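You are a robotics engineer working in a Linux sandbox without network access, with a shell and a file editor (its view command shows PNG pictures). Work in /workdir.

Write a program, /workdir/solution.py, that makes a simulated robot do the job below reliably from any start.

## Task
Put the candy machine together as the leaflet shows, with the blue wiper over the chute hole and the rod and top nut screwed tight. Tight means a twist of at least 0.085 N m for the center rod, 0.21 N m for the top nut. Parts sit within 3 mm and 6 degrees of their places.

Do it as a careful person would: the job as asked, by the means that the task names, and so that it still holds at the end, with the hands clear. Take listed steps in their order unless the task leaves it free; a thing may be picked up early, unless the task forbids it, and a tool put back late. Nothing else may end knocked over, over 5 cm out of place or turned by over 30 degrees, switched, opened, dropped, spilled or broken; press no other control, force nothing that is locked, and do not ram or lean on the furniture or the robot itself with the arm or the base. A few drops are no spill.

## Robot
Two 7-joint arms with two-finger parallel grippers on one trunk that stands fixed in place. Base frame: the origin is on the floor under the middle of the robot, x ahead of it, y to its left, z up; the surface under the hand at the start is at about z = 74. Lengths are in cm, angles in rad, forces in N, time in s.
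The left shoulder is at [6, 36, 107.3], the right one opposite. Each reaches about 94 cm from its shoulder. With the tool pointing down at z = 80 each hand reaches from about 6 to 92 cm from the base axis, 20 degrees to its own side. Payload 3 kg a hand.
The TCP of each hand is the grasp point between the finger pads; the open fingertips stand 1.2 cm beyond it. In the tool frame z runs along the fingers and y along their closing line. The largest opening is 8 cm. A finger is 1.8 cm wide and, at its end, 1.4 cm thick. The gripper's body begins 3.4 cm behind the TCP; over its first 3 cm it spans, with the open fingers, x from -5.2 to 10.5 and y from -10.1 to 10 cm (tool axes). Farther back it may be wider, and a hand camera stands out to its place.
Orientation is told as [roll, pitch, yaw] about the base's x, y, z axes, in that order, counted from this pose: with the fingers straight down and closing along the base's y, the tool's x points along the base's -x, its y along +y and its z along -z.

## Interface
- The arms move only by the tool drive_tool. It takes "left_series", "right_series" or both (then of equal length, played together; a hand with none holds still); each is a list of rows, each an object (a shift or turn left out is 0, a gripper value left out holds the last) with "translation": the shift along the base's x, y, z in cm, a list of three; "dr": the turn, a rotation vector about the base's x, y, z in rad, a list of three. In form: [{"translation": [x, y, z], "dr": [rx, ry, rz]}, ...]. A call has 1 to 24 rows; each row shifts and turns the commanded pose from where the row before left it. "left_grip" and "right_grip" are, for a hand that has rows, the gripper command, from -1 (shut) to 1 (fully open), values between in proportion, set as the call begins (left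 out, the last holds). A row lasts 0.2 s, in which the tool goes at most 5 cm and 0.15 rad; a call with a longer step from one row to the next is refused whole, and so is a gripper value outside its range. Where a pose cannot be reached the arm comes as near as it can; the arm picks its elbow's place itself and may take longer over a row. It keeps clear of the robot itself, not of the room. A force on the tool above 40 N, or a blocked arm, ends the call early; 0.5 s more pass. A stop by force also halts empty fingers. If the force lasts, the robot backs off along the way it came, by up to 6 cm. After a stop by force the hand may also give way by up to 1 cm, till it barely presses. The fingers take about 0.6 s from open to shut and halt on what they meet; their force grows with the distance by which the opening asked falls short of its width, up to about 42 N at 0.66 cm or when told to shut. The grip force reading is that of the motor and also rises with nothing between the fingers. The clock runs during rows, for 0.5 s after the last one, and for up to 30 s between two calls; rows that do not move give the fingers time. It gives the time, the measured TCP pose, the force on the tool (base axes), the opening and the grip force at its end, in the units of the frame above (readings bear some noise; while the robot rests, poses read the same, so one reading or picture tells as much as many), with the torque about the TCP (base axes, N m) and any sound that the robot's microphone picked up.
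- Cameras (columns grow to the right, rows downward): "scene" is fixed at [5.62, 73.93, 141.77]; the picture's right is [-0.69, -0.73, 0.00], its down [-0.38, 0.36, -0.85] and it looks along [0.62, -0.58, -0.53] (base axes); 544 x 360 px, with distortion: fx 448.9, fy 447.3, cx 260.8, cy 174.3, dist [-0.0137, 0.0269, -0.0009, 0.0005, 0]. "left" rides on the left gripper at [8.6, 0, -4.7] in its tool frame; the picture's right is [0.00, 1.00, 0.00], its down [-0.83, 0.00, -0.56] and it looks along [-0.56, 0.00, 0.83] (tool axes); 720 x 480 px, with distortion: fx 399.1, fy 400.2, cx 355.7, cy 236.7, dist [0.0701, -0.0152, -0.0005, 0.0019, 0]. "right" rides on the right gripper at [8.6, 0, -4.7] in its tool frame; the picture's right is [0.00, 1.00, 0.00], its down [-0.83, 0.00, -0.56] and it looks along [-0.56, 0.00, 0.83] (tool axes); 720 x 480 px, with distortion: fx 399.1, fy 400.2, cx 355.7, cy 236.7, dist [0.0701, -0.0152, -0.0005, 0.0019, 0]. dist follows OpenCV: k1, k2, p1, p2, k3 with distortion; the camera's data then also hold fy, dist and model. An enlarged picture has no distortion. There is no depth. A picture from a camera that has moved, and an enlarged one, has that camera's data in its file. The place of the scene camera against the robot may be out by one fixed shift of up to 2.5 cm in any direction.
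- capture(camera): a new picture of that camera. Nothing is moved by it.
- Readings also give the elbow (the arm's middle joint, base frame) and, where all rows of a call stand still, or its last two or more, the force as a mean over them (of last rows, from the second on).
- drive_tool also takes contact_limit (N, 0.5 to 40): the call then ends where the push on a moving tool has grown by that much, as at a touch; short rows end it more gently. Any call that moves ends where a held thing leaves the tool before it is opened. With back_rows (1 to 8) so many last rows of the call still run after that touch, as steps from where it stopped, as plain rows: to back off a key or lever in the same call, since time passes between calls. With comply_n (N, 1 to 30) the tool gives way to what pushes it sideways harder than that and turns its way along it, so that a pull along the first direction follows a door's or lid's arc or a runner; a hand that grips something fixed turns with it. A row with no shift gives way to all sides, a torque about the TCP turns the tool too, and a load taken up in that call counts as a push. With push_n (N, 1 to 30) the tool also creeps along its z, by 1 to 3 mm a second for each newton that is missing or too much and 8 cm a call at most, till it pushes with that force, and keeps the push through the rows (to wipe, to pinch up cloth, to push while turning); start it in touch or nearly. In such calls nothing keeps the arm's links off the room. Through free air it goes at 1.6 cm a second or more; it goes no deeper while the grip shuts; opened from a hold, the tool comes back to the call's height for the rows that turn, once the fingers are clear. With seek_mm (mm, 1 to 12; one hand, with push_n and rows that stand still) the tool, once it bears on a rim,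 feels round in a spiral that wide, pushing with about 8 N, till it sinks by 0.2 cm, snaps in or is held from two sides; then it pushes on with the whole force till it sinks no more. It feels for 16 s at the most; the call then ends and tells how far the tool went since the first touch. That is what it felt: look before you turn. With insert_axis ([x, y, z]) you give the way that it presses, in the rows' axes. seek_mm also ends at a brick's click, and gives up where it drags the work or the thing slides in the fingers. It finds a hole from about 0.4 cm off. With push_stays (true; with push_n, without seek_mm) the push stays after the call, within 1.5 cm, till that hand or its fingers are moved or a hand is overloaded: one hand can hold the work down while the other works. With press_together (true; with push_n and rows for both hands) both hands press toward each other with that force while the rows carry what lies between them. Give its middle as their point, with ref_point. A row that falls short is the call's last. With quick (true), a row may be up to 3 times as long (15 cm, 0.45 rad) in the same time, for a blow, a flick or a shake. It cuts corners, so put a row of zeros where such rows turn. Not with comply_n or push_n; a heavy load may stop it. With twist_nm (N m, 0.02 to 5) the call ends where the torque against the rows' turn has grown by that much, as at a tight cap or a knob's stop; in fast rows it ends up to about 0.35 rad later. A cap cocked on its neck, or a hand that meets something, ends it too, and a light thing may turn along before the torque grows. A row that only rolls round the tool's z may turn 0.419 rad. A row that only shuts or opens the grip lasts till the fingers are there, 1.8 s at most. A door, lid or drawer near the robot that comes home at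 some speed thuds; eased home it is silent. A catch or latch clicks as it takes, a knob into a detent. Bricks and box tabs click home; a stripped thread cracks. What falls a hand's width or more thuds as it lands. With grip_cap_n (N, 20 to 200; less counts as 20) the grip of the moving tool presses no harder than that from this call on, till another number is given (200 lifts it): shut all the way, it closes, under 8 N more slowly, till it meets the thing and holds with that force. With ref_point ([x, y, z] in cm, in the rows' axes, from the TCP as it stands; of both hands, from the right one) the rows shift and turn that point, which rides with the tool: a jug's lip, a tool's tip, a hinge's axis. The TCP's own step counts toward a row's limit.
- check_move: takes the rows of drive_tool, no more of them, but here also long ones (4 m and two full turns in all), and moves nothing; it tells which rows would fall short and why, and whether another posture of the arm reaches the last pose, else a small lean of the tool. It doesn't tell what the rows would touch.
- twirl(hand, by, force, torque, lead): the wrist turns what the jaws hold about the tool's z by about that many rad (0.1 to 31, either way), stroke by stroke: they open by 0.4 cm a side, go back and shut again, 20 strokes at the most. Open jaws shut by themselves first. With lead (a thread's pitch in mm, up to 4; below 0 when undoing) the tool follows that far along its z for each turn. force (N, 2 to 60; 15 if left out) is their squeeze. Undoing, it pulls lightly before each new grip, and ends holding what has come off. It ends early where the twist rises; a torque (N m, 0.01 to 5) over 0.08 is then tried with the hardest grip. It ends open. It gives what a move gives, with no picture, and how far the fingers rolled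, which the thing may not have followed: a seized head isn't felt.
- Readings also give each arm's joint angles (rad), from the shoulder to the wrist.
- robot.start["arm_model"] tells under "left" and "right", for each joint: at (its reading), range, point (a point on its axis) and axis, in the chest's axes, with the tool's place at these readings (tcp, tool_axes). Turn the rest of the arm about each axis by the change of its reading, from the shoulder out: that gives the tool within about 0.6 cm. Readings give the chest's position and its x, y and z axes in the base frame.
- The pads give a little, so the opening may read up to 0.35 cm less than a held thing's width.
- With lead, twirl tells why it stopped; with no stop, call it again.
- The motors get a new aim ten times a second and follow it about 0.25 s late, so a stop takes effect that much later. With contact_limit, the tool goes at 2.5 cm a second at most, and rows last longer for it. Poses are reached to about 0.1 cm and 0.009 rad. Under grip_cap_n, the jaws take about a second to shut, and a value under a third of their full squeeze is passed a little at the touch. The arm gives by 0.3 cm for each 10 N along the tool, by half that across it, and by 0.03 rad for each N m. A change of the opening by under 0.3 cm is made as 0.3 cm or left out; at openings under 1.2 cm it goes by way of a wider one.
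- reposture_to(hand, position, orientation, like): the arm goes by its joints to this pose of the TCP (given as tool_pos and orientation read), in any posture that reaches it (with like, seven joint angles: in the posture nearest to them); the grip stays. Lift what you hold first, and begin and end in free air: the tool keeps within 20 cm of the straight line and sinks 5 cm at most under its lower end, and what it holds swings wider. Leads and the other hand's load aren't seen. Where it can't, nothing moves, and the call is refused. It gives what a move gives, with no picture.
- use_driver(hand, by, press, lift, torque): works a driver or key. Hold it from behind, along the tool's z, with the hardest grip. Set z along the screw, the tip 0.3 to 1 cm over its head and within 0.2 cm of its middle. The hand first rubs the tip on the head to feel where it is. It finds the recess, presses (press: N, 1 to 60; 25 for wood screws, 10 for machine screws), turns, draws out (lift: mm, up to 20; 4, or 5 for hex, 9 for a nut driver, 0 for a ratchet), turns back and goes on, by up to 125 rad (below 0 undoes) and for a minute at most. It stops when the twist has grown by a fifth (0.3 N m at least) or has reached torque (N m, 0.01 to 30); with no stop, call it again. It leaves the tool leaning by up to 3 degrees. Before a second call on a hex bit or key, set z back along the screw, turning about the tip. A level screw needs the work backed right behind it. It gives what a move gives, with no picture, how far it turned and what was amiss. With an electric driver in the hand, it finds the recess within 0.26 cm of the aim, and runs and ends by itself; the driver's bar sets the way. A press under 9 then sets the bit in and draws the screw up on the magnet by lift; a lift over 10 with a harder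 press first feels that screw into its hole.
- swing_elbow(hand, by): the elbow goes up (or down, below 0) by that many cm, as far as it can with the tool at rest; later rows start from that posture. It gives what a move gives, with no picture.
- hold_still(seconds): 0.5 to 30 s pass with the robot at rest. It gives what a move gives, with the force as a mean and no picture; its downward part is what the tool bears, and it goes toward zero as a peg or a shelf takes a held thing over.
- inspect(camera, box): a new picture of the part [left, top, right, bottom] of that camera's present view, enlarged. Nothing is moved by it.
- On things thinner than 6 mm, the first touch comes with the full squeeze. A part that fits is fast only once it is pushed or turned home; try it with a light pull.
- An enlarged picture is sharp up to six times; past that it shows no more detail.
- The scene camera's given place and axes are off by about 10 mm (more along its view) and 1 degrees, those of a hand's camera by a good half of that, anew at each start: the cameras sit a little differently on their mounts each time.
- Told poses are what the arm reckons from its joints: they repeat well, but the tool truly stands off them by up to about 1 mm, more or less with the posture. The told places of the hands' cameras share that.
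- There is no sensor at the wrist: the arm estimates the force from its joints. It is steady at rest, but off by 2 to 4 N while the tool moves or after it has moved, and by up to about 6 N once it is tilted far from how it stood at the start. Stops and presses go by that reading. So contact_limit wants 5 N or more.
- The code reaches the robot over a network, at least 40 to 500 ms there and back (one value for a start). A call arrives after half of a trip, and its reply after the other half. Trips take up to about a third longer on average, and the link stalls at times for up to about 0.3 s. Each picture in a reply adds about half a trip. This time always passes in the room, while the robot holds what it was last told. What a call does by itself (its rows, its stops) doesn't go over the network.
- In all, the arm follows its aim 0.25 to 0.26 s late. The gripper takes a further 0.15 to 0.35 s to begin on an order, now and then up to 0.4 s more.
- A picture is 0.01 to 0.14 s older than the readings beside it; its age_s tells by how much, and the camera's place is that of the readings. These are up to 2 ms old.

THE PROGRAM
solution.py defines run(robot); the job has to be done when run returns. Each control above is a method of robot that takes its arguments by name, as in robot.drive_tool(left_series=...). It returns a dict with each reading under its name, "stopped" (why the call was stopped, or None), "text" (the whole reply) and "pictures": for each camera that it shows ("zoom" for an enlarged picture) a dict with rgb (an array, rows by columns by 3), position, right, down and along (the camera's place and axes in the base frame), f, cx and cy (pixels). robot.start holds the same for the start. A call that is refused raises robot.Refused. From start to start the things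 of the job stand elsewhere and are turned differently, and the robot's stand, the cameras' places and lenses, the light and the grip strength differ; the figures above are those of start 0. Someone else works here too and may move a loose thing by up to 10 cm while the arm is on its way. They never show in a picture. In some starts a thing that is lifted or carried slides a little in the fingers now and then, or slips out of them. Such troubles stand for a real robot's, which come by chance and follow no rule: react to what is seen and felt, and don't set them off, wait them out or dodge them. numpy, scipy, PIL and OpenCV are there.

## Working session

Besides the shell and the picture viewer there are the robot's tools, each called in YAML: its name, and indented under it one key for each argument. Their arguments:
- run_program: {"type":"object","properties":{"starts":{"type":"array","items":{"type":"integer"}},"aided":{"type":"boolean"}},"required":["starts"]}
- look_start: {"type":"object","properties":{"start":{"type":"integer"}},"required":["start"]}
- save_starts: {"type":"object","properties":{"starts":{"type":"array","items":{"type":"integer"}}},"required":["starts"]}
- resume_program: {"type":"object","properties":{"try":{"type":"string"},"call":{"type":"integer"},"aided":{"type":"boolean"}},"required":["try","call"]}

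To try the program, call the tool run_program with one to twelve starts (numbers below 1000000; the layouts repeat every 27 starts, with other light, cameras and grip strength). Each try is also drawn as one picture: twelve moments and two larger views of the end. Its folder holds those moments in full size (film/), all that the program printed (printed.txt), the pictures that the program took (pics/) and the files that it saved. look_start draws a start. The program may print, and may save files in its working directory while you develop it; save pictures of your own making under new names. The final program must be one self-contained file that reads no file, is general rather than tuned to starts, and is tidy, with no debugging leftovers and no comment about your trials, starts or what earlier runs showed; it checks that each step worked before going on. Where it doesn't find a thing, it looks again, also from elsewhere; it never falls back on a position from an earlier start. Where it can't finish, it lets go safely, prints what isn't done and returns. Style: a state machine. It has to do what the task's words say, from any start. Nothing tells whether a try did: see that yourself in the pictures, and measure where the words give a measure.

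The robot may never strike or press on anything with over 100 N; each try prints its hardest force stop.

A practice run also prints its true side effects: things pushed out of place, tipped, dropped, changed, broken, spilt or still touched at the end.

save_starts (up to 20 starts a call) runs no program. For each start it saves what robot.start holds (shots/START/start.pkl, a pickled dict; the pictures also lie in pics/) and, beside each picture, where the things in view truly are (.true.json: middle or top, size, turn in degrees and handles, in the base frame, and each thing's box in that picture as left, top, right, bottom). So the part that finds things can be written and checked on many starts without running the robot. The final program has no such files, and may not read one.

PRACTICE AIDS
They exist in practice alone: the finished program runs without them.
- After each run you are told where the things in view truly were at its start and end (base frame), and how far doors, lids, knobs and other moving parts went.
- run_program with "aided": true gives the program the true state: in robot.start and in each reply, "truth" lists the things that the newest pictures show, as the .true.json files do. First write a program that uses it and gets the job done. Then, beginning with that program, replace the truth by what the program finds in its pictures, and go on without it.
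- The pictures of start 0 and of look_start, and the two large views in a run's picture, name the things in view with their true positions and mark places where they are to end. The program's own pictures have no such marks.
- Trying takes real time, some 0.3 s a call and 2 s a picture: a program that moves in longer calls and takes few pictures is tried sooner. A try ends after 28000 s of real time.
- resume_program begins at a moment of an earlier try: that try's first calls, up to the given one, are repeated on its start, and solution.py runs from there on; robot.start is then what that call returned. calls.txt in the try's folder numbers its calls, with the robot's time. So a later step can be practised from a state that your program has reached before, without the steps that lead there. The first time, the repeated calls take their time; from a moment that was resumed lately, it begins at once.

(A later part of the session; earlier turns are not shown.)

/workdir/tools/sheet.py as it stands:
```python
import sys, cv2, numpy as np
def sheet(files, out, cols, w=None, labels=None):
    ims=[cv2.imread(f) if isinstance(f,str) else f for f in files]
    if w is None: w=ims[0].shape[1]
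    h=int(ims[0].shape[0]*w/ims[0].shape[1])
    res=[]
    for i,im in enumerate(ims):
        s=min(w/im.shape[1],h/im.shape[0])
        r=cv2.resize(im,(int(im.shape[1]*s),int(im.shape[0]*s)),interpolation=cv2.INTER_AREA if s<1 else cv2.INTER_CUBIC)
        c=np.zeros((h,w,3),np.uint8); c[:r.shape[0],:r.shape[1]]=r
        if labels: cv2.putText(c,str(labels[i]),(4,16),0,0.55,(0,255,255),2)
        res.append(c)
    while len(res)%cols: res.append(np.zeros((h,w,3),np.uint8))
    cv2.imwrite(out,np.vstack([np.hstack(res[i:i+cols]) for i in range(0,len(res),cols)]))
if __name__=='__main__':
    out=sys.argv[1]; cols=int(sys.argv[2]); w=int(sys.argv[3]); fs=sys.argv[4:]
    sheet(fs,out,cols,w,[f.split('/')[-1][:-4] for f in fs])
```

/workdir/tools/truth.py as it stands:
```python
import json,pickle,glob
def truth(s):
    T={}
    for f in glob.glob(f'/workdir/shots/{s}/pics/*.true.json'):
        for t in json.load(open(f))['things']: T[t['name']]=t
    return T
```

```bash
cd /workdir && cat tools/sim.py tools/dev.py tools/bench_rec.py exp/common.py exp/full.py exp/drops.py tools/build.sh tools/resume.sh tools/ed.py
```

```text
"""offline kinematic sim with faked vision: sim.py layouts [move] [drop] [seed]"""
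from dev import *
import types, io, contextlib, os
class Refused(Exception): pass
def fk(m,ch,q):
    T=pose(ch); P=[];A=[]
    for p,a,d in zip(m['P'],m['A'],q-m['at']):
        P.append(apply(T,p)); A.append(T[:3,:3]@a); R=cv2.Rodrigues(a*d)[0]; T=T@pose(p-R@p,R)
    return np.array(P),np.array(A),T@m['T']
class Sim:
    Refused=Refused
    def __init__(s,n,seed,move=0,drop=0):
        s.start=load(f'/workdir/shots/{n}/start.pkl'); s.ch=np.array(s.start['chest position']); s.true=true_room(n); s.rng=np.random.default_rng(seed*100+n)
        s.move,s.drop=move,drop; s.notes=[]; s.t=0; s.emax=-9; s.swings=0; s.state=''; s.held={}; s.turned=Counter(); s.near=99; s.j2=9; s.hh=99
        if n%27 in (2,22): p=s.true.part('nut'); p.pose=p.pose@lift(2.25)@pose(rotation=turn([np.pi,0,0]))
        s.m={};s.q={};s.cmd={};s.w={}
        for k in ('left','right'):
            m=s.m[k]=dict(s.start['arm_model'][k]); m.update(P=np.array(m['point']),A=unit(np.array(m['axis'])),at=np.array(m['at']),T=pose(m['tcp'],Rotation.from_matrix(np.array(m['tool_axes']).T).as_matrix()),R=np.array(m['range']))
            s.q[k]=np.array(s.start[k+'_joint angles']); s.cmd[k]=s.tool(k); s.w[k]=8.0
        s.start=dict(s.start,**s.reply())
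    def tool(s,k): return fk(s.m[k],s.ch,s.q[k])[2]
    def reply(s,stopped=None,mz=0):
        r=dict(stopped=stopped,text='',t=s.t)
        for k in s.q:
            P,A,T=fk(s.m[k],s.ch,s.q[k])
            r.update({k+'_tool_pos':T[:3,3],k+'_orientation':Rotation.from_matrix(T[:3,:3]@DOWN).as_euler('xyz'),k+'_width':s.w[k],k+'_force':[0,0,0],k+'_wrist_torque':[0,0,mz],k+'_joint angles':s.q[k],k+'_elbow':P[3]})
        return r
    def ik(s,k,q,T):
        m=s.m[k]
        for it in range(8):
            P,A,X=fk(m,s.ch,q); e=np.r_[(T-X)[:3,3]/100,turn_of(T@inverse(X))]
            if norm(e)<3e-4: break
            J=np.r_[np.cross(A,X[:3,3]-P).T/100,A.T]; free=np.ones(7)
            for _ in range(2):
                Jf=J*free; d=Jf.T@np.linalg.solve(Jf@Jf.T+1e-4*np.eye(6),e); d*=min(1,0.3/max(abs(d).max(),1e-9))
                bad=(q+d<m['R'][:,0]+.02)|(q+d>m['R'][:,1]-.02)
                if not bad.any(): break
                free[bad]=0
            q=np.clip(q+d,m['R'][:,0]+.02,m['R'][:,1]-.02)
        return q,norm(e[:3])>0.005 or norm(e[3:])>0.04
    def step(s,T,row): return pose(T[:3,3]+row['translation'],turn(row['dr'])@T[:3,:3])
    def check_move(s,**a):
        k='left' if 'left_series' in a else 'right'; q,T=s.q[k],s.cmd[k]
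        for row in a[k+'_series']:
            n=int(max(norm(row['translation'])/4,norm(row['dr'])/.13))+1
            for i in range(n):
                T=s.step(T,{x:np.array(row[x])/n for x in row}); q,short=s.ik(k,q,T)
            if short: s.note('check short'); return dict(text='fall short')
        return dict(text='ok')
    def note(s,x):
        x=f'[{s.state}] {x}'
        if x not in s.notes: s.notes.append(x)
    def hold_still(s,seconds): s.t+=seconds; return s.reply()
    def swing_elbow(s,hand,by):
        k=hand; s.swings+=1; q=s.q[k]; T=s.tool(k); s.t+=1.5
        for _ in range(60):
            P,A,X=fk(s.m[k],s.ch,q); n=np.linalg.svd(np.r_[np.cross(A,X[:3,3]-P).T/100,A.T])[2][-1]
            v=(np.cross(A[:3],P[3]-P[:3])*n[:3,None]).sum(0)
            if abs(v[2])<0.15*norm(v): break
            q=s.ik(k,q+0.03*n*np.sign(v[2]),T)[0]
        s.q[k]=q; s.cmd[k]=s.tool(k); return s.reply()
    def ground(s,p,T):
        if p.on_post() and s.true.over_well(T) or not p.on_post() and norm((T-s.true.machine@p.seat)[:2,3])<1:
            return T[2,3]-74-p.seat[2,3]-(max(p.thread.length-s.turned[p.name]*.1/6.283,0) if p.thread else 0)
        return apply(T,p.points())[:,2].min()-74.45
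    def drive_tool(s,**a):
        k='left' if 'left_series' in a else 'right'; stopped=None; mz=0; s.t+=0.8
        if k+'_grip' in a:
            w=(a[k+'_grip']+1)*4
            if w>s.w[k]: s.held.pop(k,None); s.w[k]=w
            elif k not in s.held:
                s.w[k]=w; T=s.tool(k)
                for p in s.true.parts:
                    L=apply(inverse(p.pose),T[:3,3])
                    if w==0 and s.job.part and np.hypot(*L[:2])<1.7 and -1.5<L[2]<p.shape.height+1.3 and (not p.placed or p.name==s.job.part.name):
                        s.held[k]=(p,inverse(T)@p.pose); s.w[k]=(p.under if p.under and (inverse(T)@p.pose)[2,2]>0.5 else p.grip).width-0.1
        for row in a[k+'_series']:
            if norm(row['translation'])>5 or norm(row['dr'])>0.15: raise Refused('long row')
            T=s.cmd[k]=s.step(s.cmd[k],row); s.q[k],short=s.ik(k,s.q[k],T); s.t+=0.2
            if short: s.cmd[k]=s.tool(k); s.note('short'); break
            P=fk(s.m[k],s.ch,s.q[k])[0]; e=(P[3]-P[0])[1]*(1 if k=='left' else -1); s.j2=min(s.j2,s.q[k][1])
            ey=apply(inverse(s.true.machine),P[3])[1]
            if k=='right' and e>s.emax: s.emax,s.eat=e,f'{s.state} y={ey:.0f} j={s.q[k].round(1)}'
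            if k=='right' and ey>52: s.note(f'ELBOW at wall {apply(inverse(s.true.machine),P[3]).round(-1)}')
            pts=np.r_[HAND_BODY,finger_points(s.w[k])]; p=None
            if k in s.held:
                p,H=s.held[k]
                if p.placed and p.thread and 'SCREW' in s.state:
                    s.turned[p.name]-=row['dr'][2]; mz=0.3*(s.turned[p.name]>37.7)
                    p.pose=shifted(p.pose,-s.ground(p,p.pose)*UP)
                else:
                    p.pose=T@H; g=s.ground(p,p.pose); p.placed=False
                    if g<-0.01 and row['translation'][2]<0 and 'contact_limit' in a:
                        s.cmd[k]=shifted(T,-g*UP); s.q[k]=s.ik(k,s.q[k],s.cmd[k])[0]; p.pose=s.cmd[k]@H; stopped='touch'; p.placed=norm((p.pose-s.true.machine@p.seat)[:2,3])<1; break
                    if s.drop and 'contact_limit' not in a and g>3 and s.rng.random()<0.004 and 35<apply(inverse(s.true.machine),T[:3,3])[0]*-1+55:
                        s.drop-=1; s.held.pop(k); s.w[k]=0; s.scatter(p,5,True); stopped='left'; break
            c=s.true.clearance(T[None],pts,p or s.job.part and s.true.part(s.job.part.name),0.0)[0]
            if c<-0.1: s.note(f'HIT {k} {c:.0f}')
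            o='left' if k=='right' else 'right'; Po=fk(s.m[o],s.ch,s.q[o]); 
            if 'BRING' not in s.state:
                line=lambda P,X:np.r_[np.linspace(P[3],P[4],8),np.linspace(P[6],X[:3,3],5),apply(X,[[0,8,-7],[0,-8,-7],[8,0,-6]])]
                d=norm(line(P,T)[:,None]-line(Po[0],Po[2]),axis=-1).min()
                if d<s.hh: s.hh,s.hat=d,f'{s.state} {k} {T[:3,3].round(0)}'
        return s.reply(stopped,mz)
    def scatter(s,p,far,tumble=False):
        old=p.pose
        for i in range(300):
            R=turn(UP*s.rng.uniform(0,6.3))@(old[:3,:3] if not tumble else turn([np.pi/2*(p.name=='rod' or p.name=='nut' and s.rng.random()<0.5),0,0]))
            T=pose(rotation=R); at=apply(old,p.shape.middle)+s.rng.uniform(0.4,1)*(far+i/30)*heading(s.rng.uniform(0,6.3))
            at=at-apply(T,p.shape.middle); at[2]=74.45-apply(T,p.points())[:,2].min(); T=shifted(T,at)
            L=apply(inverse(s.true.machine),apply(T,p.points()))
            if s.true.clearance(T[None],p.points(),p,-3)[0]>0.3 and L[:,0].max()<21: p.pose=T; s.note(f'{"dropped" if tumble else "moved"} {p.name} to {apply(inverse(s.true.machine),p.middle()).round(0)[:2]} lean {np.degrees(lean_of(T)):.0f}'); return
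SIM=[None]
def _truth(shape):
    s=SIM[0]; shape=shape[-1] if isinstance(shape,list) else shape
    if shape is MACHINE or shape is FITTED_ROD: return s.true.machine
    for p,q in zip(s.job.room.parts,s.true.parts):
        if p.shape is shape: return q.pose
    return s.true.machine@pose([-10.5,apply(inverse(s.true.machine),s.true.leaflet[0].corners.mean(0))[1],0])
def refine(shape,T,views,*a,**k):
    X=_truth(shape); return Fit(X,.9) if norm((X-T)[:3,3])<1.5 or getattr(shape,'radius',0)>20 else Fit(T,.2)
search=refine
def sees(v,x):
    c=apply(inverse(v.camera),x); return c[2]>0 and abs(c[0]/c[2])<.85 and -.6<c[1]/c[2]<.45
def machine_guesses(v,z): return [SIM[0].true.machine] if sees(v,apply(SIM[0].true.machine,[0,0,5])) else []
def table_bounds(*a): return (-31,22,-55,65)
def patches(room,views,part,*a,**k):
    p=SIM[0].true.part(part.name); x=apply(p.pose,p.patch.centre); return [(1,x)] if any(sees(v,x) for v in views) else []
def recognise(room,part,point,views,*a):
    p=SIM[0].true.part(part.name); return Fit(p.pose,.9 if norm((apply(p.pose,p.patch.centre)-point)[:2])<3 else .2)
def recognise_at_seat(room,part,views):
    p=SIM[0].true.part(part.name); return Fit(p.pose,.9 if norm((p.pose-room.machine@p.seat)[:2,3])<1 else .2)
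def plain_spots(room,views,r): return [(SIM[0].rng.random(),apply(room.frame,[x,y,0])) for x in range(-3,14,4) for y in range(-45,50,6)]
import dev
for _k in 'refine search machine_guesses table_bounds patches recognise recognise_at_seat plain_spots'.split(): setattr(dev,_k,globals()[_k])
def _look(h,point=None,size=None,screens=()):
    SIM[0].t+=2; C=h.measured@h.mount; return types.SimpleNamespace(camera=C,eye=C[:3,3])
Hand.look=_look
def _cal(h): h.mount=NOMINAL_MOUNT.copy(); return 1
Hand.calibrate=_cal
_gtb=Crew.go_to_best
def _go(c,options):
    s=SIM[0]; r=_gtb(c,options)
    if s.move and sys._getframe(1).f_code.co_name=='reach_round' and 'SCREW' not in s.state and s.rng.random()<0.25:
        s.move-=1; s.scatter(s.true.part(s.job.part.name),10)
    return r
Crew.go_to_best=_go
for _s in State:
    if _s is not State.END:
        def _w(self,fn=getattr(Job,_s.name.lower()),name=_s.name):
            SIM[0].state=f'{name} {self.part.name if self.part else ""}'; SIM[0].seq.append(SIM[0].state); return fn(self)
        setattr(Job,_s.name.lower(),_w)
def one(n,seed=0,move=0,drop=0):
    s=SIM[0]=Sim(n,seed,move,drop); s.seq=[]; s.job=Job(s); out=io.StringIO(); t=time.process_time()
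    with contextlib.redirect_stdout(out): s.job.run()
    ok=all(p.done() for p in s.job.room.parts)
    s.notes+=[x for a,x in zip(s.seq[1:],s.seq) if 'RECOVER' in a and not ok or 'RECOVER' in a and not move and not drop]
    lines=[l for l in out.getvalue().split('\n') if l and 'no longer where' not in l and 'slipped' not in l]
    return (f'{n}/{seed} {"ok" if ok else "FAIL"} t={s.t:.0f}+{time.process_time()-t:.0f} e={s.emax:.1f} ({s.eat}) sw={s.swings} j2={s.j2:.2f} hh={s.hh:.0f}{s.hat if s.hh<15 else ""} out={sum("BRING" in x for x in s.seq)}'
        +''.join('\n    '+x for x in (s.notes if not ok or lines else [x for x in s.notes if 'moved' not in x and 'dropped' not in x and 'check short' not in x])[:8]+list(dict.fromkeys(lines))[:5]))
if __name__=='__main__':
    from multiprocessing import Pool
    ns=list(range(27)) if sys.argv[1]=='all' else [int(x) for x in sys.argv[1].split(',')]
    a=[int(x) for x in sys.argv[2:]]+[0,0,0]
    if os.environ.get('PRE'): exec(os.environ['PRE'],vars(dev))
    def f(n): return one(n,a[2],a[0],a[1])
    with Pool(2) as P:
        for r in P.imap(f,ns): print(r,flush=True)
import glob, pickle, sys, time
sys.path.insert(0,'/workdir/tools')
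for _f in sorted(glob.glob('/workdir/src/*.py')): exec(compile(open(_f).read(),_f,'exec'))
from sheet import sheet
np.set_printoptions(precision=3,suppress=True,linewidth=200)
def load(f): return pickle.load(open(f,'rb'))
def draw(view,items,gamma=0.7):
    im=(255*(view.rgb[:,:,::-1]/255.)**gamma).astype(np.uint8).copy()
    for k,(shape,T) in enumerate(items):
        for u,v in view.project(apply(T,view.sight(shape,T).points)): cv2.circle(im,(int(u*16),int(v*16)),22,[(0,255,0),(255,0,255),(255,255,0),(0,255,255)][k%4],-1,cv2.LINE_AA,4)
    return im
def shapefit(make,p0,groups,reaches=(0.3,0.15,0.08,0.05,0.04),fixed=(),slack=(0.1,0.002),poseprior=(1,1,1,1,1,1),verbose=True):
    """groups: list of [T, [views], (extra args)]; each view gets its own small slack"""
    names=[k for k in p0 if k not in fixed]; p=dict(p0)
    Ts=[g[0].copy() for g in groups]; V=[(gi,v) for gi,g in enumerate(groups) for v in g[1]]
    D=[np.zeros(6) for _ in V]
    from scipy.spatial import cKDTree
    for reach in reaches:
        mk=lambda q,v:(make(q,v.width) if hasattr(v,'width') and make.__code__.co_argcount>1 else make(q))
        M=[]; cache={}
        for vi,(gi,v) in enumerate(V):
            key=getattr(v,'width',0) if make.__code__.co_argcount>1 else 0
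            if key not in cache: cache[key]=(mk(p,v),[mk({**p,k:p[k]+1e-4},v) for k in names])
            sh,ds=cache[key]
            T=nudged(Ts[gi],D[vi],sh.middle); s=v.sight(sh,T)
            if not len(s.points): continue
            eye=apply(inverse(T),v.eye); allp=sh.edges(eye)[0]; idx=cKDTree(allp).query(s.points)[1]
            dP=[]
            for d in ds:
                q=d.edges(eye)[0]
                dP.append((q[idx]-allp[idx])/1e-4 if len(q)==len(allp) else (q[cKDTree(q).query(s.points)[1]]-s.points)/1e-4*0)
            W=apply(T,s.points); px,n=picture_normals(v,W,s.tangents@T[:3,:3].T)
            span=max(3,reach*v.scale(apply(T,sh.middle))); off,st=v.edges_near(px,n,span)
            sl=np.stack([((v.project(W+1e-3*d)-px)*n).sum(1) for d in np.eye(3)],1)/1e-3
            Jp=np.c_[sl,np.cross(W-apply(T,sh.middle),sl)]
            J=np.zeros((len(W),len(names)+6*len(Ts)+6*len(V)))
            for i in range(len(names)): J[:,i]=(dP[i]@T[:3,:3].T*sl).sum(1)
            o=len(names); J[:,o+6*gi:o+6*gi+6]=Jp; o+=6*len(Ts); J[:,o+6*vi:o+6*vi+6]=Jp
            M.append((J,off,st,span))
        x=np.zeros(M[0][0].shape[1])
        pr=np.r_[np.full(len(names),1/0.3),np.tile(1/np.array(poseprior,float),len(Ts)),np.tile(np.r_[[1/slack[0]]*3,[1/slack[1]]*3]*3,len(V))]
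        x0=np.r_[np.zeros(len(x)-6*len(V)),-np.concatenate(D)]
        for w in (0.7,0.5,0.35,0.25,0.18,0.18):
            A=[np.diag(pr)];b=[pr*x0]
            for J,off,st,span in M:
                g=off-(J@x)[:,None]; ww=st/(1+(g/(w*span))**2)**2; k=np.arange(len(g)),ww.argmax(1); ww=np.sqrt(ww[k])/(w*span)
                A.append(J*ww[:,None]); b.append(off[k]*ww)
            A=np.concatenate(A); x=np.linalg.lstsq(A,np.concatenate(b),rcond=None)[0]
        for i,k in enumerate(names): p[k]+=x[i]
        o=len(names)
        for gi in range(len(Ts)): Ts[gi]=nudged(Ts[gi],x[o+6*gi:o+6*gi+6],sh.middle)
        o+=6*len(Ts)
        for vi in range(len(V)): D[vi]=D[vi]+x[o+6*vi:o+6*vi+6]
    sd=np.sqrt(np.diag(np.linalg.inv(A.T@A)))
    if verbose: print(' '.join(f'{k}={p[k]:.3f}({sd[i]:.3f})' for i,k in enumerate(names)))
    return p,Ts,[(v,mk(p,v),nudged(Ts[gi],D[vi],sh.middle)) for vi,(gi,v) in enumerate(V)],np.array(D)
MOUNT0=NOMINAL_MOUNT
from truth import truth
NAMES=dict(gear='drive gear',wheel='portion wheel',wiper='wiper',rod='center rod',globe='globe',lid='globe lid',nut='top nut',dish='catch dish')
class FakeRobot:
    def __init__(s,n): s.start=load(f'/workdir/shots/{n}/start.pkl')
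def true_room(n):
    T=truth(n); room=Room()
    b=T.get('candy machine base',dict(centre=[70.8,5.2,80.5],yaw=-90)); yaw=rad(b['yaw']-90)
< truncated lines 233-282 >
...ruth(n)[NAMES[part.name]]['centre']); near=norm((t-d['guess'])[:2])<4
    t0=time.process_time(); fit=recognise(room,part,d['guess'],views)
    err=apply(fit.pose,part.shape.middle)-t
    return (d['name'],near,f"{os.path.basename(d['run'])} v{d['views'][0]} {d['name']:6s} {'TRUE ' if near else 'other'} old {d['support']:.2f} new {fit.support:.2f} lean {np.degrees(lean_of(fit.pose)):.0f} err {err.round(2)} {time.process_time()-t0:.1f}s",fit.support,lean_of(fit.pose))
if __name__=='__main__':
    C=[c for p in sys.argv[1].split(',') for c in cases(p) if len(sys.argv)<3 or c['name'] in sys.argv[2].split(',')]
    with mp.Pool(2) as P: R=P.map(one,C,1)
    for name in NAMES:
        for near in (True,False):
            S=sorted([r for r in R if r[0]==name and r[1]==near],key=lambda r:r[3]*(1 if near else -1))
            if S: print(name,near,len(S),np.round([r[3] for r in S[:14]],2)); [print('     ',r[2]) for i,r in enumerate(S) if i<2 or near and r[4]>0.6 and name!='nut']

import pickle, time, functools, traceback, base64, zlib
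np.set_printoptions(precision=3,suppress=True,linewidth=200)
_n=[0]; LOG=open('log.txt','w'); _depth=[0]; _room=[None]; _calls=[0]; _now=[0.0]; STATE=None
def log(*a): print(*a,file=LOG,flush=True)
class Counting:
    def __init__(s,robot): s._r=robot; s.start=robot.start; s.Refused=robot.Refused
    def __getattr__(s,k):
        f=getattr(s._r,k)
        def w(**a):
            _calls[0]+=1
            try: r=f(**a)
            except s.Refused as e: log('    REFUSED',k,e); raise
            _now[0]=r.get('t',_now[0])
            snd=[l for l in r['text'].split('\n') if 'sound' in l.lower() or 'heard' in l.lower()]
            if snd: log('    SOUND',snd)
            return r
        return w
def keep(name,view,items=(),gamma=0.7):
    im=(255*(view.rgb[:,:,::-1]/255.)**gamma).astype(np.uint8).copy()
    for k,(shape,T) in enumerate(items):
        for u,v in view.project(apply(T,view.sight(shape,T).points)): cv2.circle(im,(int(u*16),int(v*16)),20,[(0,255,0),(255,0,255),(255,255,0),(0,255,255)][k%4],-1,cv2.LINE_AA,4)
    cv2.imwrite(f'k{view.n:03d}_{name}.jpg',im)
def show(T): return f"{T[:3,3].round(3)} lean {np.degrees(lean_of(T)):.1f}@{np.degrees(bearing(T[:3,2])):.0f} yaw {np.degrees(bearing(T[:3,0])):.1f}"
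def _name(shape):
    if isinstance(shape,list): shape=shape[-1]
    if shape is MACHINE: return 'machine'
    if shape is FITTED_ROD: return 'fittedrod'
    for p in _room[0].parts:
        if p.shape is shape: return p.name
    return 'other'
def _vdump(v): return dict(png=cv2.imencode('.png',v.rgb)[1],f=v.f,cx=v.centre[0],cy=v.centre[1],camera=v.camera,**v.info)
def _vload(d,room):
    d=dict(d,rgb=cv2.imdecode(d['png'],1)); sh={p.name:p.shape for p in room.parts}; sh['machine']=MACHINE
    v=View(d,d['camera'],[(fingers_shape(d['width']),d['tool'])]+[(sh[k],T) for k,T in d['screens']])
    v.info={k:d[k] for k in ('wide','tool','width','side','screens','machine','poses','point','n')}; v.n=d['n']
    if d['wide']: v.filled=cv2.morphologyEx((v.rgb.sum(-1)>0).astype(np.float32),cv2.MORPH_CLOSE,np.ones((5,5),np.uint8))
    return v
_look=Hand.look
def look(self,point=None,size=None,screens=()):
    v=_look(self,point,size,screens); _n[0]+=1; v.n=_n[0]
    v.info=dict(wide=point is None,tool=self.measured,width=self.width,side=self.side,n=v.n,
        screens=[(_name(s),T) for s,T in screens],machine=_room[0].machine,poses={p.name:p.pose for p in _room[0].parts},point=point)
    pickle.dump(_vdump(v),open(f'v{v.n:03d}.pkl','wb'))
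    return v
Hand.look=look
def _fitlog(fn,isrec=False):
    @functools.wraps(fn)
    def w(*a,**k):
        _depth[0]+=1; t=time.process_time()
        try: fit=fn(*a,**k)
        finally: _depth[0]-=1
        if _depth[0]==0:
            shapes,guess,views=(a[1].shape,None,a[3]) if isrec else a[:3]
            if hasattr(views[0],'n'):
                d='' if guess is None or np.ndim(guess)!=2 else f'd {(fit.pose-guess)[:3,3].round(3)} r {np.degrees(turn_of(fit.pose@inverse(guess))).round(1)}'
                log(f'  {fn.__name__} {_name(shapes)} v{[v.n for v in views]} s={fit.support:.2f} {show(fit.pose)} {d} ({time.process_time()-t:.1f}s)')
                pickle.dump(dict(name=_name(shapes),fn=fn.__name__,guess=a[2] if isrec else guess,fit=fit.pose,support=fit.support,views=[v.n for v in views]),open(f'f{views[-1].n:03d}_{fn.__name__}.pkl','wb'))
                for s,v in paired(shapes,views): keep(_name(s),v,[(s,fit.pose)])
        return fit
    return w
refine=_fitlog(refine); search=_fitlog(search); recognise=_fitlog(recognise,True); _ras=recognise_at_seat
def recognise_at_seat(room,part,views): return _fitlog(lambda r,p,x,v:_ras(r,p,v),True)(room,part,None,views)
search_among=_fitlog(search_among)
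_drive=Hand.drive; _own=Hand.own_move
def _state(h): return f"c{_calls[0]} t={h.reply['t']:.0f} at {h.measured[:3,3].round(2)} w={h.width:.2f} g={h.reply[h.side+'_grip_force']:.0f} F={h.force.round(1)} M={h.torque.round(2)} e={h.outward*(h.elbow-h.shoulder)[1]:.0f}"
def drive(self,path,**k):
    r=_drive(self,path,**k)
    extra=[l for l in self.reply['text'].split('\n') if l and not l.startswith(('left','right','chest','t:','stopped'))]
    log(f'    {self.side[0]} drive{len(path)} {" ".join(f"{a}={b}" for a,b in k.items())} {_state(self)} off {(self.measured-path[-1])[:3,3].round(2)}',('STOP '+r if r else '')[:160].replace('the force on the tool changed by as much as was asked','TOUCH').split('; the commanded')[0],extra or '') if len(path) else 0
    return r
def own_move(self,control,**k):
    r=_own(self,control,**k); log(f'    {self.side[0]} {control} {k} {_state(self)} stopped={r["stopped"]} |',[l for l in r['text'].split('\n') if not l.startswith(('left','right','chest','t:'))]); return r
Hand.drive=drive; Hand.own_move=own_move
def _steplog(cls,name):
    fn=getattr(cls,name)
    def w(self,*a,**k):
        log(' >',name,*[x.name for x in a if isinstance(x,Part)])
        r=fn(self,*a,**k)
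        if name=='sight_seated': log('  SEAT',a[1].name,np.round(self.room.seat_error(a[1]),3))
        return r
    setattr(cls,name,w)
for _c in (Crew,Worker):
    for _m in list(vars(_c)):
        if callable(vars(_c)[_m]) and _m not in ('__init__','other','free_hands','wide_view','home','park','go','go_to_best','face','put_machine','close_views','sight_load','sight_machine','tool_over','clasp','stroke','look_at_machine'): _steplog(_c,_m)
_stroke=Worker.stroke
def stroke(self,hand,part,path,*a,**k):
    r=_stroke(self,hand,part,path,*a,**k); log(f'  TWIST {part.name} {len(path)-1} {r:.2f}'); return r
Worker.stroke=stroke
_go=Crew.go
def go(self,hand,target):
    r=_go(self,hand,target); ly=lean_and_yaw(target)
    log(f'    {hand.side[0]} go {r} {target[:3,3].round(1)} lean {np.degrees(norm(ly[0])):.0f} yaw {np.degrees(ly[1]):.0f} off {norm((hand.measured-target)[:3,3]):.2f} swing {np.degrees(hand.elbow_swing()):.0f} j={hand.joints.round(1)}'); return r
Crew.go=go
_cal=Hand.calibrate
def calibrate(self):
    s=_cal(self); log('  cal',self.side,round(s,2),self.mount[:3,3]); return s
Hand.calibrate=calibrate
def _plain(x,job):
    if isinstance(x,Part): return ('@part',x.name)
    if isinstance(x,Hand): return ('@hand',x.side)
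    if isinstance(x,View): return ('@view',x.n)
    if isinstance(x,Solid): return ('@solid',vars(x))
    if isinstance(x,State): return ('@state',x.name)
    if isinstance(x,Counter): return ('@counter',[(_plain(k,job),v) for k,v in x.items()])
    if isinstance(x,Option): return ('@option',[_plain(y,job) for y in x])
    if type(x) in (list,tuple): return type(x)(_plain(y,job) for y in x)
    return x
def _rich(x,job,views):
    if type(x) is tuple and x and isinstance(x[0],str) and x[0].startswith('@'):
        k,v=x
        if k=='@part': return job.room.part(v)
        if k=='@hand': return job.worker.hands[v=='right']
        if k=='@view': return _vload(views[v],job.room)
        if k=='@state': return State[v]
        if k=='@counter': return Counter({_rich(a,job,views):b for a,b in v})
        if k=='@option': return Option(*[_rich(y,job,views) for y in v])
        if k=='@solid': s=Solid.__new__(Solid); vars(s).update(v); return s
    if type(x) in (list,tuple): return type(x)(_rich(y,job,views) for y in x)
    return x
_SKIP=('model','robot','worker','room','hands','parts','reply','shape','patch','grip','thread','under','drums','stops','gate','name','turns')
def _objs(job): return [job,job.worker,job.room,*job.worker.hands,*job.room.parts]
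def save_state(job,state):
    S=dict(state=state,calls=_calls[0],n=_n[0],objs=[{k:_plain(v,job) for k,v in vars(o).items() if k not in _SKIP} for o in _objs(job)],views=[v.n for v in job.worker.overview])
    pickle.dump(S,open(f's{_calls[0]:04d}_{state.lower()}_{job.part.name if job.part else ""}.state','wb'))
def _statelog(name):
    fn=getattr(Job,name)
    def w(self):
        _room[0]=self.room; save_state(self,name.upper())
        log(f'== {name.upper()} {self.part.name if self.part else ""} call {_calls[0]} t={_now[0]:.0f}')
        try: return fn(self)
        except (Trouble,self.robot.Refused) as e: log('!! TROUBLE',e); raise
        except Exception: log(traceback.format_exc()); raise
    setattr(Job,name,w)
for _s in State:
    if _s is not State.END: _statelog(_s.name.lower())
def resume(robot):
    r=robot.hold_still(seconds=0.5)
    S=min(pickle.loads(zlib.decompress(base64.b64decode(STATE))),key=lambda S:sum(norm(o['measured'][:3,3]-r[o['side']+'_tool_pos']) for o in S['objs'][3:5]))
    robot.start=S['start']; job=Job(robot); _room[0]=job.room
    for o,d in zip(_objs(job),S['objs']): vars(o).update({k:_rich(v,job,S['views']) for k,v in d.items()})
    _calls[0]=S['calls']+1; _n[0]=S['n']
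    for h in job.worker.hands: h.note(r)
    return job,State[S['state']]
def run(robot):
    robot=Counting(robot)
    if STATE is None:
        s=robot.start; pickle.dump({k:v for k,v in s.items() if k not in('pictures','truth')}|dict(pictures={c:{k:v for k,v in p.items() if k!='rgb'} for c,p in s['pictures'].items()}),open('start.state','wb'))
        Job(robot).run()
    else:
        job,state=resume(robot); pickle.dump(robot.start,open('start.state','wb')); job.run(state)
    log('END t',_now[0],'calls',_calls[0])
NAMES=dict(gear='drive gear',wheel='portion wheel',wiper='wiper',rod='center rod',globe='globe',lid='globe lid',nut='top nut',dish='catch dish')
def run(robot):
    robot=Counting(robot); s=robot.start
    pickle.dump({k:v for k,v in s.items() if k not in('pictures','truth')}|dict(pictures={c:{k:v for k,v in p.items() if k!='rgb'} for c,p in s['pictures'].items()}),open('start.state','wb'))
    job=Job(robot); w=job.worker; room=job.room; job.prepare(); job.survey()
    rng=np.random.default_rng(int(s['left_tool_pos'][0]*1000+s['right_tool_pos'][1]*100))
    def true(name):
        for cam in ('left','right','scene'):
            t=robot.capture(camera=cam).get('truth',[]); t=t['things'] if isinstance(t,dict) else t
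            for x in t:
                if x['name']==NAMES[name]: return x
    for name in ('nut','nut','rod','gear','wiper','wheel','lid','dish','nut','gear','globe'):
        p=job.part=room.part(name)
        try:
            if p.pose is None: continue
            g=plan_grasps(w.hands,room.before(room.part('gear')),p)
            if not g: log('DROP no grasp',name); continue
            h=w.pick(p,g)
            tool=w.tool_over(h,p.seat,p.stops[0]); tool[:3,:3]=h.pose[:3,:3]; tool=shifted(tool,room.machine[:3,3]+apply(room.machine@p.seat,[0,0,0])*[1,1,0]-room.machine[:3,3]+(room.table+p.stops[0])*UP-(tool@h.hold)[:3,3])
            c=plan_route(h,room.with_hand(w.other(h).pose),tool) or [shifted(h.pose,10*UP)]
            path=[T for a,b in itertools.pairwise([h.pose,*c]) if not np.allclose(a,b) for T in h.way(a,b)]
            k=int(rng.uniform(0.1,0.75)*len(path)); h.drive(path[:k])
            at=h.held_pose(); h.release()
            h.drive(path[k:k+4],**{h.side+'_grip':min(2*(h.width+1.5)/8-1,1)}); h.rest(3)
            p.pose=h.measured@h.hold; room.let_fall(p)
            save_state(job,'FIND')
            point=p.middle()*[1,1,0]+room.table*UP
            vs=[w.wide_view(point)]; t=true(name); vs.append(w.wide_view(point,[vs[0].eye])); t=true(name) or t
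            log('DROP',name,'from',apply(inverse(room.machine),at[:3,3]).round(0),'to',t and apply(inverse(room.machine),t['centre']).round(0),t,'wide',[v.n for v in vs])
            if t is None or t['centre'][2]<70: p.pose=None; continue
            cv=w.close_views(p,np.array(t['centre']),12 if name=='rod' else 3.5)
            fit=recognise(room,p,np.array(t['centre']),cv)
            pickle.dump(dict(name=name,truth=t,wide=[v.n for v in vs],close=[v.n for v in cv]),open(f'drop{cv[0].n:03d}.pkl','wb'))
            log('DROP fit',name,round(fit.support,2),show(fit.pose),[v.n for v in cv])
            p.pose=fit.pose if fit.support>RECOGNISED else None
            if p.pose is None: room.extras.append(drum(pose(t['centre']),max(t['size'])/2,-1,1.5))
        except (Trouble,robot.Refused) as e:
            log('DROP trouble',name,e)
            for h in w.hands:
                h.load and h.release(); w.withdraw(h)
    for h in w.hands: w.park(h)
    log('END t',_now[0])
#!/bin/bash
# build.sh [experiment.py] : solution.py from src (without z_*.py if an experiment is given)
cd /workdir
if [ -n "$1" ]; then cat $(ls src/*.py) exp/common.py "$1" > solution.py; else cat src/*.py > solution.py; fi
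python -m py_compile solution.py && wc -l solution.py
#!/bin/bash
# resume.sh exp/X.py runs/R/sNNNN_x.state ... : solution.py that goes on from that state (the one whose hand poses match)
cd /workdir; tools/build.sh $1; shift
python - "$@" >> solution.py <<'PY'
import pickle,sys,os,zlib,base64,glob
A=[]
for f in sys.argv[1:]:
    d=os.path.dirname(f); S=pickle.load(open(f,'rb')); S['start']=pickle.load(open(d+'/start.state','rb'))
    def find(n):
        c=[d+f'/v{n:03d}.pkl']+sorted(glob.glob(f'runs/*_{d.split("_")[-1]}/v{n:03d}.pkl'))[::-1]
        return pickle.load(open(next(x for x in c if os.path.exists(x)),'rb'))
    S['views']={n:find(n) for n in S['views']}; A.append(S); print(d,'resume call',S['calls'],file=sys.stderr)
print("STATE='%s'"%base64.b64encode(zlib.compress(pickle.dumps(A))).decode())
PY
ls -la solution.py
import re
def sub(f,a,b):
    s=open('/workdir/src/'+f).read(); assert s.count(a)==1,(f,a[:60],s.count(a)); open('/workdir/src/'+f,'w').write(s.replace(a,b))
def subfn(f,name,new):
    """replaces a function or method (indent taken from new)"""
    s=open('/workdir/src/'+f).read(); new=new.strip('\n'); L=s.split('\n')
    idx=[i for i,l in enumerate(L) if re.match(r'\s*def %s\('%name,l)]; assert len(idx)==1,(name,idx)
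    i=idx[0]; ind=len(L[i])-len(L[i].lstrip()); j=i+1
    while j<len(L) and (not L[j].strip() or len(L[j])-len(L[j].lstrip())>ind): j+=1
    while not L[j-1].strip(): j-=1
    open('/workdir/src/'+f,'w').write('\n'.join(L[:i]+new.split('\n')+L[j:]))
```

```bash
cd /workdir && tools/build.sh && cp -r src src_024 && grep -h "^DROP fit\|^DROP trouble" runs/024_*/log.txt | cut -c1-110 | sort -k3,3 | awk '{print $3,$4,$(NF-5),$(NF-4),$(NF-3)}' | tr '\n' ';'; echo; sed -n 55,100p tools/dev.py; cat tools/bench_rec.py | head -30
```

```text
2122 solution.py
dish 0.86 lean 0.5@179 yaw;dish 0.9 lean 21.5@-17 yaw;dish 0.93 lean 0.3@154 yaw;dish 0.94 lean 0.8@-32 yaw;gear 0.34 lean 151.4@-53 yaw;gear 0.36 lean 159.4@24 yaw;gear 0.4 lean 139.5@55 yaw;gear 0.87 lean 11.3@94 yaw;globe 0.92 lean 158.4@-42 yaw;globe 0.98 lean 0.3@49 yaw;globe 0.99 lean 0.8@74 yaw;globe the globe slipped out;lid 0.49 lean 124.7@-108 yaw;lid 0.65 lean 176.1@-141 yaw;lid 0.95 lean 0.2@-166 yaw;lid 0.95 lean 1.3@84 yaw;nut 0.0 lean 0.0@0 yaw;nut 0.8 lean 133.3@82 yaw;nut 0.84 lean 178.8@130 yaw;nut 0.91 lean 177.7@-152 yaw;nut 0.94 lean 1.9@-71 yaw;nut 0.96 lean 0.4@150 yaw;nut 0.96 lean 0.2@131 yaw;rod 0.35 lean 30.0@-66 yaw;rod 0.35 lean 23.9@-74 yaw;rod 0.77 lean 0.2@166 yaw;rod the is no longer;wheel 0.9 lean 25.6@-81 yaw;wheel 0.95 lean 0.2@-151 yaw;wheel the is no longer;wheel the wheel slipped out;wiper 0.9 lean 0.2@88 yaw;wiper 0.91 lean 0.2@62 yaw;wiper 0.91 lean 0.3@20 yaw;wiper the is no longer;
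    if verbose: print(' '.join(f'{k}={p[k]:.3f}({sd[i]:.3f})' for i,k in enumerate(names)))
    return p,Ts,[(v,mk(p,v),nudged(Ts[gi],D[vi],sh.middle)) for vi,(gi,v) in enumerate(V)],np.array(D)
MOUNT0=NOMINAL_MOUNT
from truth import truth
NAMES=dict(gear='drive gear',wheel='portion wheel',wiper='wiper',rod='center rod',globe='globe',lid='globe lid',nut='top nut',dish='catch dish')
class FakeRobot:
    def __init__(s,n): s.start=load(f'/workdir/shots/{n}/start.pkl')
def true_room(n):
    T=truth(n); room=Room()
    b=T.get('candy machine base',dict(centre=[70.8,5.2,80.5],yaw=-90)); yaw=rad(b['yaw']-90)
    room.machine=pose(np.r_[b['centre'][:2],74]-3.2*heading(yaw))@spin(yaw)
    room.frame=room.machine
    L=T.get('candy machine leaflet'); y=apply(inverse(room.machine),L['centre'])[1] if L else 0; room.bounds=(-31,22,-55,65)
    room.put_leaflet(room.machine@pose([-10.9,y,0]),21.3 if L else 24)
    for p in room.parts:
        t=T[NAMES[p.name]]; p.pose=pose(np.array(t['centre'])-p.shape.middle)@spin(rad(t['yaw']))
        if p.name=='wiper': p.pose=p.pose@spin(-np.pi/2)@pose([-1.55,0,0])
    return room
def sview(f):
    d=load(f); v=View(d,d['camera'],[(fingers_shape(d['width']),d['tool']),(MACHINE,d['machine'])]); v.d=d
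    v.filled=cv2.morphologyEx((v.rgb.sum(-1)>0).astype(np.float32),cv2.MORPH_CLOSE,np.ones((5,5),np.uint8)); return v
def vload(run,n):
    d=load(f'{run}/v{n:03d}.pkl'); d['rgb']=cv2.imdecode(d['png'],1); room=Room(); sh={p.name:p.shape for p in room.parts}; sh['machine']=MACHINE
    v=View(d,d['camera'],[(fingers_shape(d['width']),d['tool'])]+[(sh[k],T) for k,T in d['screens']]); v.d=d
    if d['wide']: v.filled=cv2.morphologyEx((v.rgb.sum(-1)>0).astype(np.float32),cv2.MORPH_CLOSE,np.ones((5,5),np.uint8))
    return v
def show(T): return f"{T[:3,3].round(3)} lean {np.degrees(lean_of(T)):.1f}@{np.degrees(bearing(T[:3,2])):.0f} yaw {np.degrees(bearing(T[:3,0])):.1f}"
def state_crew(f,n):
    """offline Worker from a saved state; n = layout for the start's data"""
    S=load(f); c=Worker(FakeRobot(n)); room=c.room
    for k,h in enumerate(c.hands): h.mount=S['mounts'][k]; h.shoulder=S['shoulder'][k]; h.pose=h.measured=c.home(h)
    room.machine=S['machine']; room.frame=S.get('frame',S['machine']); room.bounds=S['bounds']
    room.leaflet=[block(T,*np.c_[-half,half].ravel()) for T,half in S['leaflet']]
    for p in room.parts: p.pose,p.placed,p.seat=S['parts'][p.name]
    for h,(name,hold) in zip(c.hands,S.get('loads',[(None,None)]*2)): h.load=name and room.part(name); h.hold=hold
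    return c
def job_at(f):
    """offline Job from a state file of the new common.py"""
    import os, types
    src=open('/workdir/exp/common.py').read(); g=globals()
    if '_rich' not in g:
        for name in ('_vload','_rich','_objs'):
            import re
            m=re.search(r'^def %s\(.*?(?=^\S)'%name,src,re.S|re.M); exec(m.group(0),g)
    d=os.path.dirname(f); S=load(f); R=types.SimpleNamespace(start=load(d+'/start.state'),Refused=KeyError); job=Job(R)
    def find(n): return load(next(x for x in [d+f'/v{n:03d}.pkl']+sorted(glob.glob(f'/workdir/runs/*_{d.split("_")[-1]}/v{n:03d}.pkl'))[::-1] if os.path.exists(x)))
from dev import *
import os, multiprocessing as mp
def cases(pat):
    out=[]
    for f in sorted(glob.glob(f'/workdir/runs/{pat}/f*_recognise.pkl')):
        d=load(f); d['run']=os.path.dirname(f); out.append(d)
    return out
def one(d):
    n=int(d['run'].split('start')[-1])%27; views=[vload(d['run'],k) for k in d['views']]
    room=Room(); room.machine=room.frame=views[0].d['machine']; part=room.part(d['name'])
    t=np.array(truth(n)[NAMES[part.name]]['centre']); near=norm((t-d['guess'])[:2])<4
    t0=time.process_time(); fit=recognise(room,part,d['guess'],views)
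    err=apply(fit.pose,part.shape.middle)-t
    return (d['name'],near,f"{os.path.basename(d['run'])} v{d['views'][0]} {d['name']:6s} {'TRUE ' if near else 'other'} old {d['support']:.2f} new {fit.support:.2f} lean {np.degrees(lean_of(fit.pose)):.0f} err {err.round(2)} {time.process_time()-t0:.1f}s",fit.support,lean_of(fit.pose))
if __name__=='__main__':
    C=[c for p in sys.argv[1].split(',') for c in cases(p) if len(sys.argv)<3 or c['name'] in sys.argv[2].split(',')]
    with mp.Pool(2) as P: R=P.map(one,C,1)
    for name in NAMES:
        for near in (True,False):
            S=sorted([r for r in R if r[0]==name and r[1]==near],key=lambda r:r[3]*(1 if near else -1))
            if S: print(name,near,len(S),np.round([r[3] for r in S[:14]],2)); [print('     ',r[2]) for i,r in enumerate(S) if i<2 or near and r[4]>0.6 and name!='nut']
```

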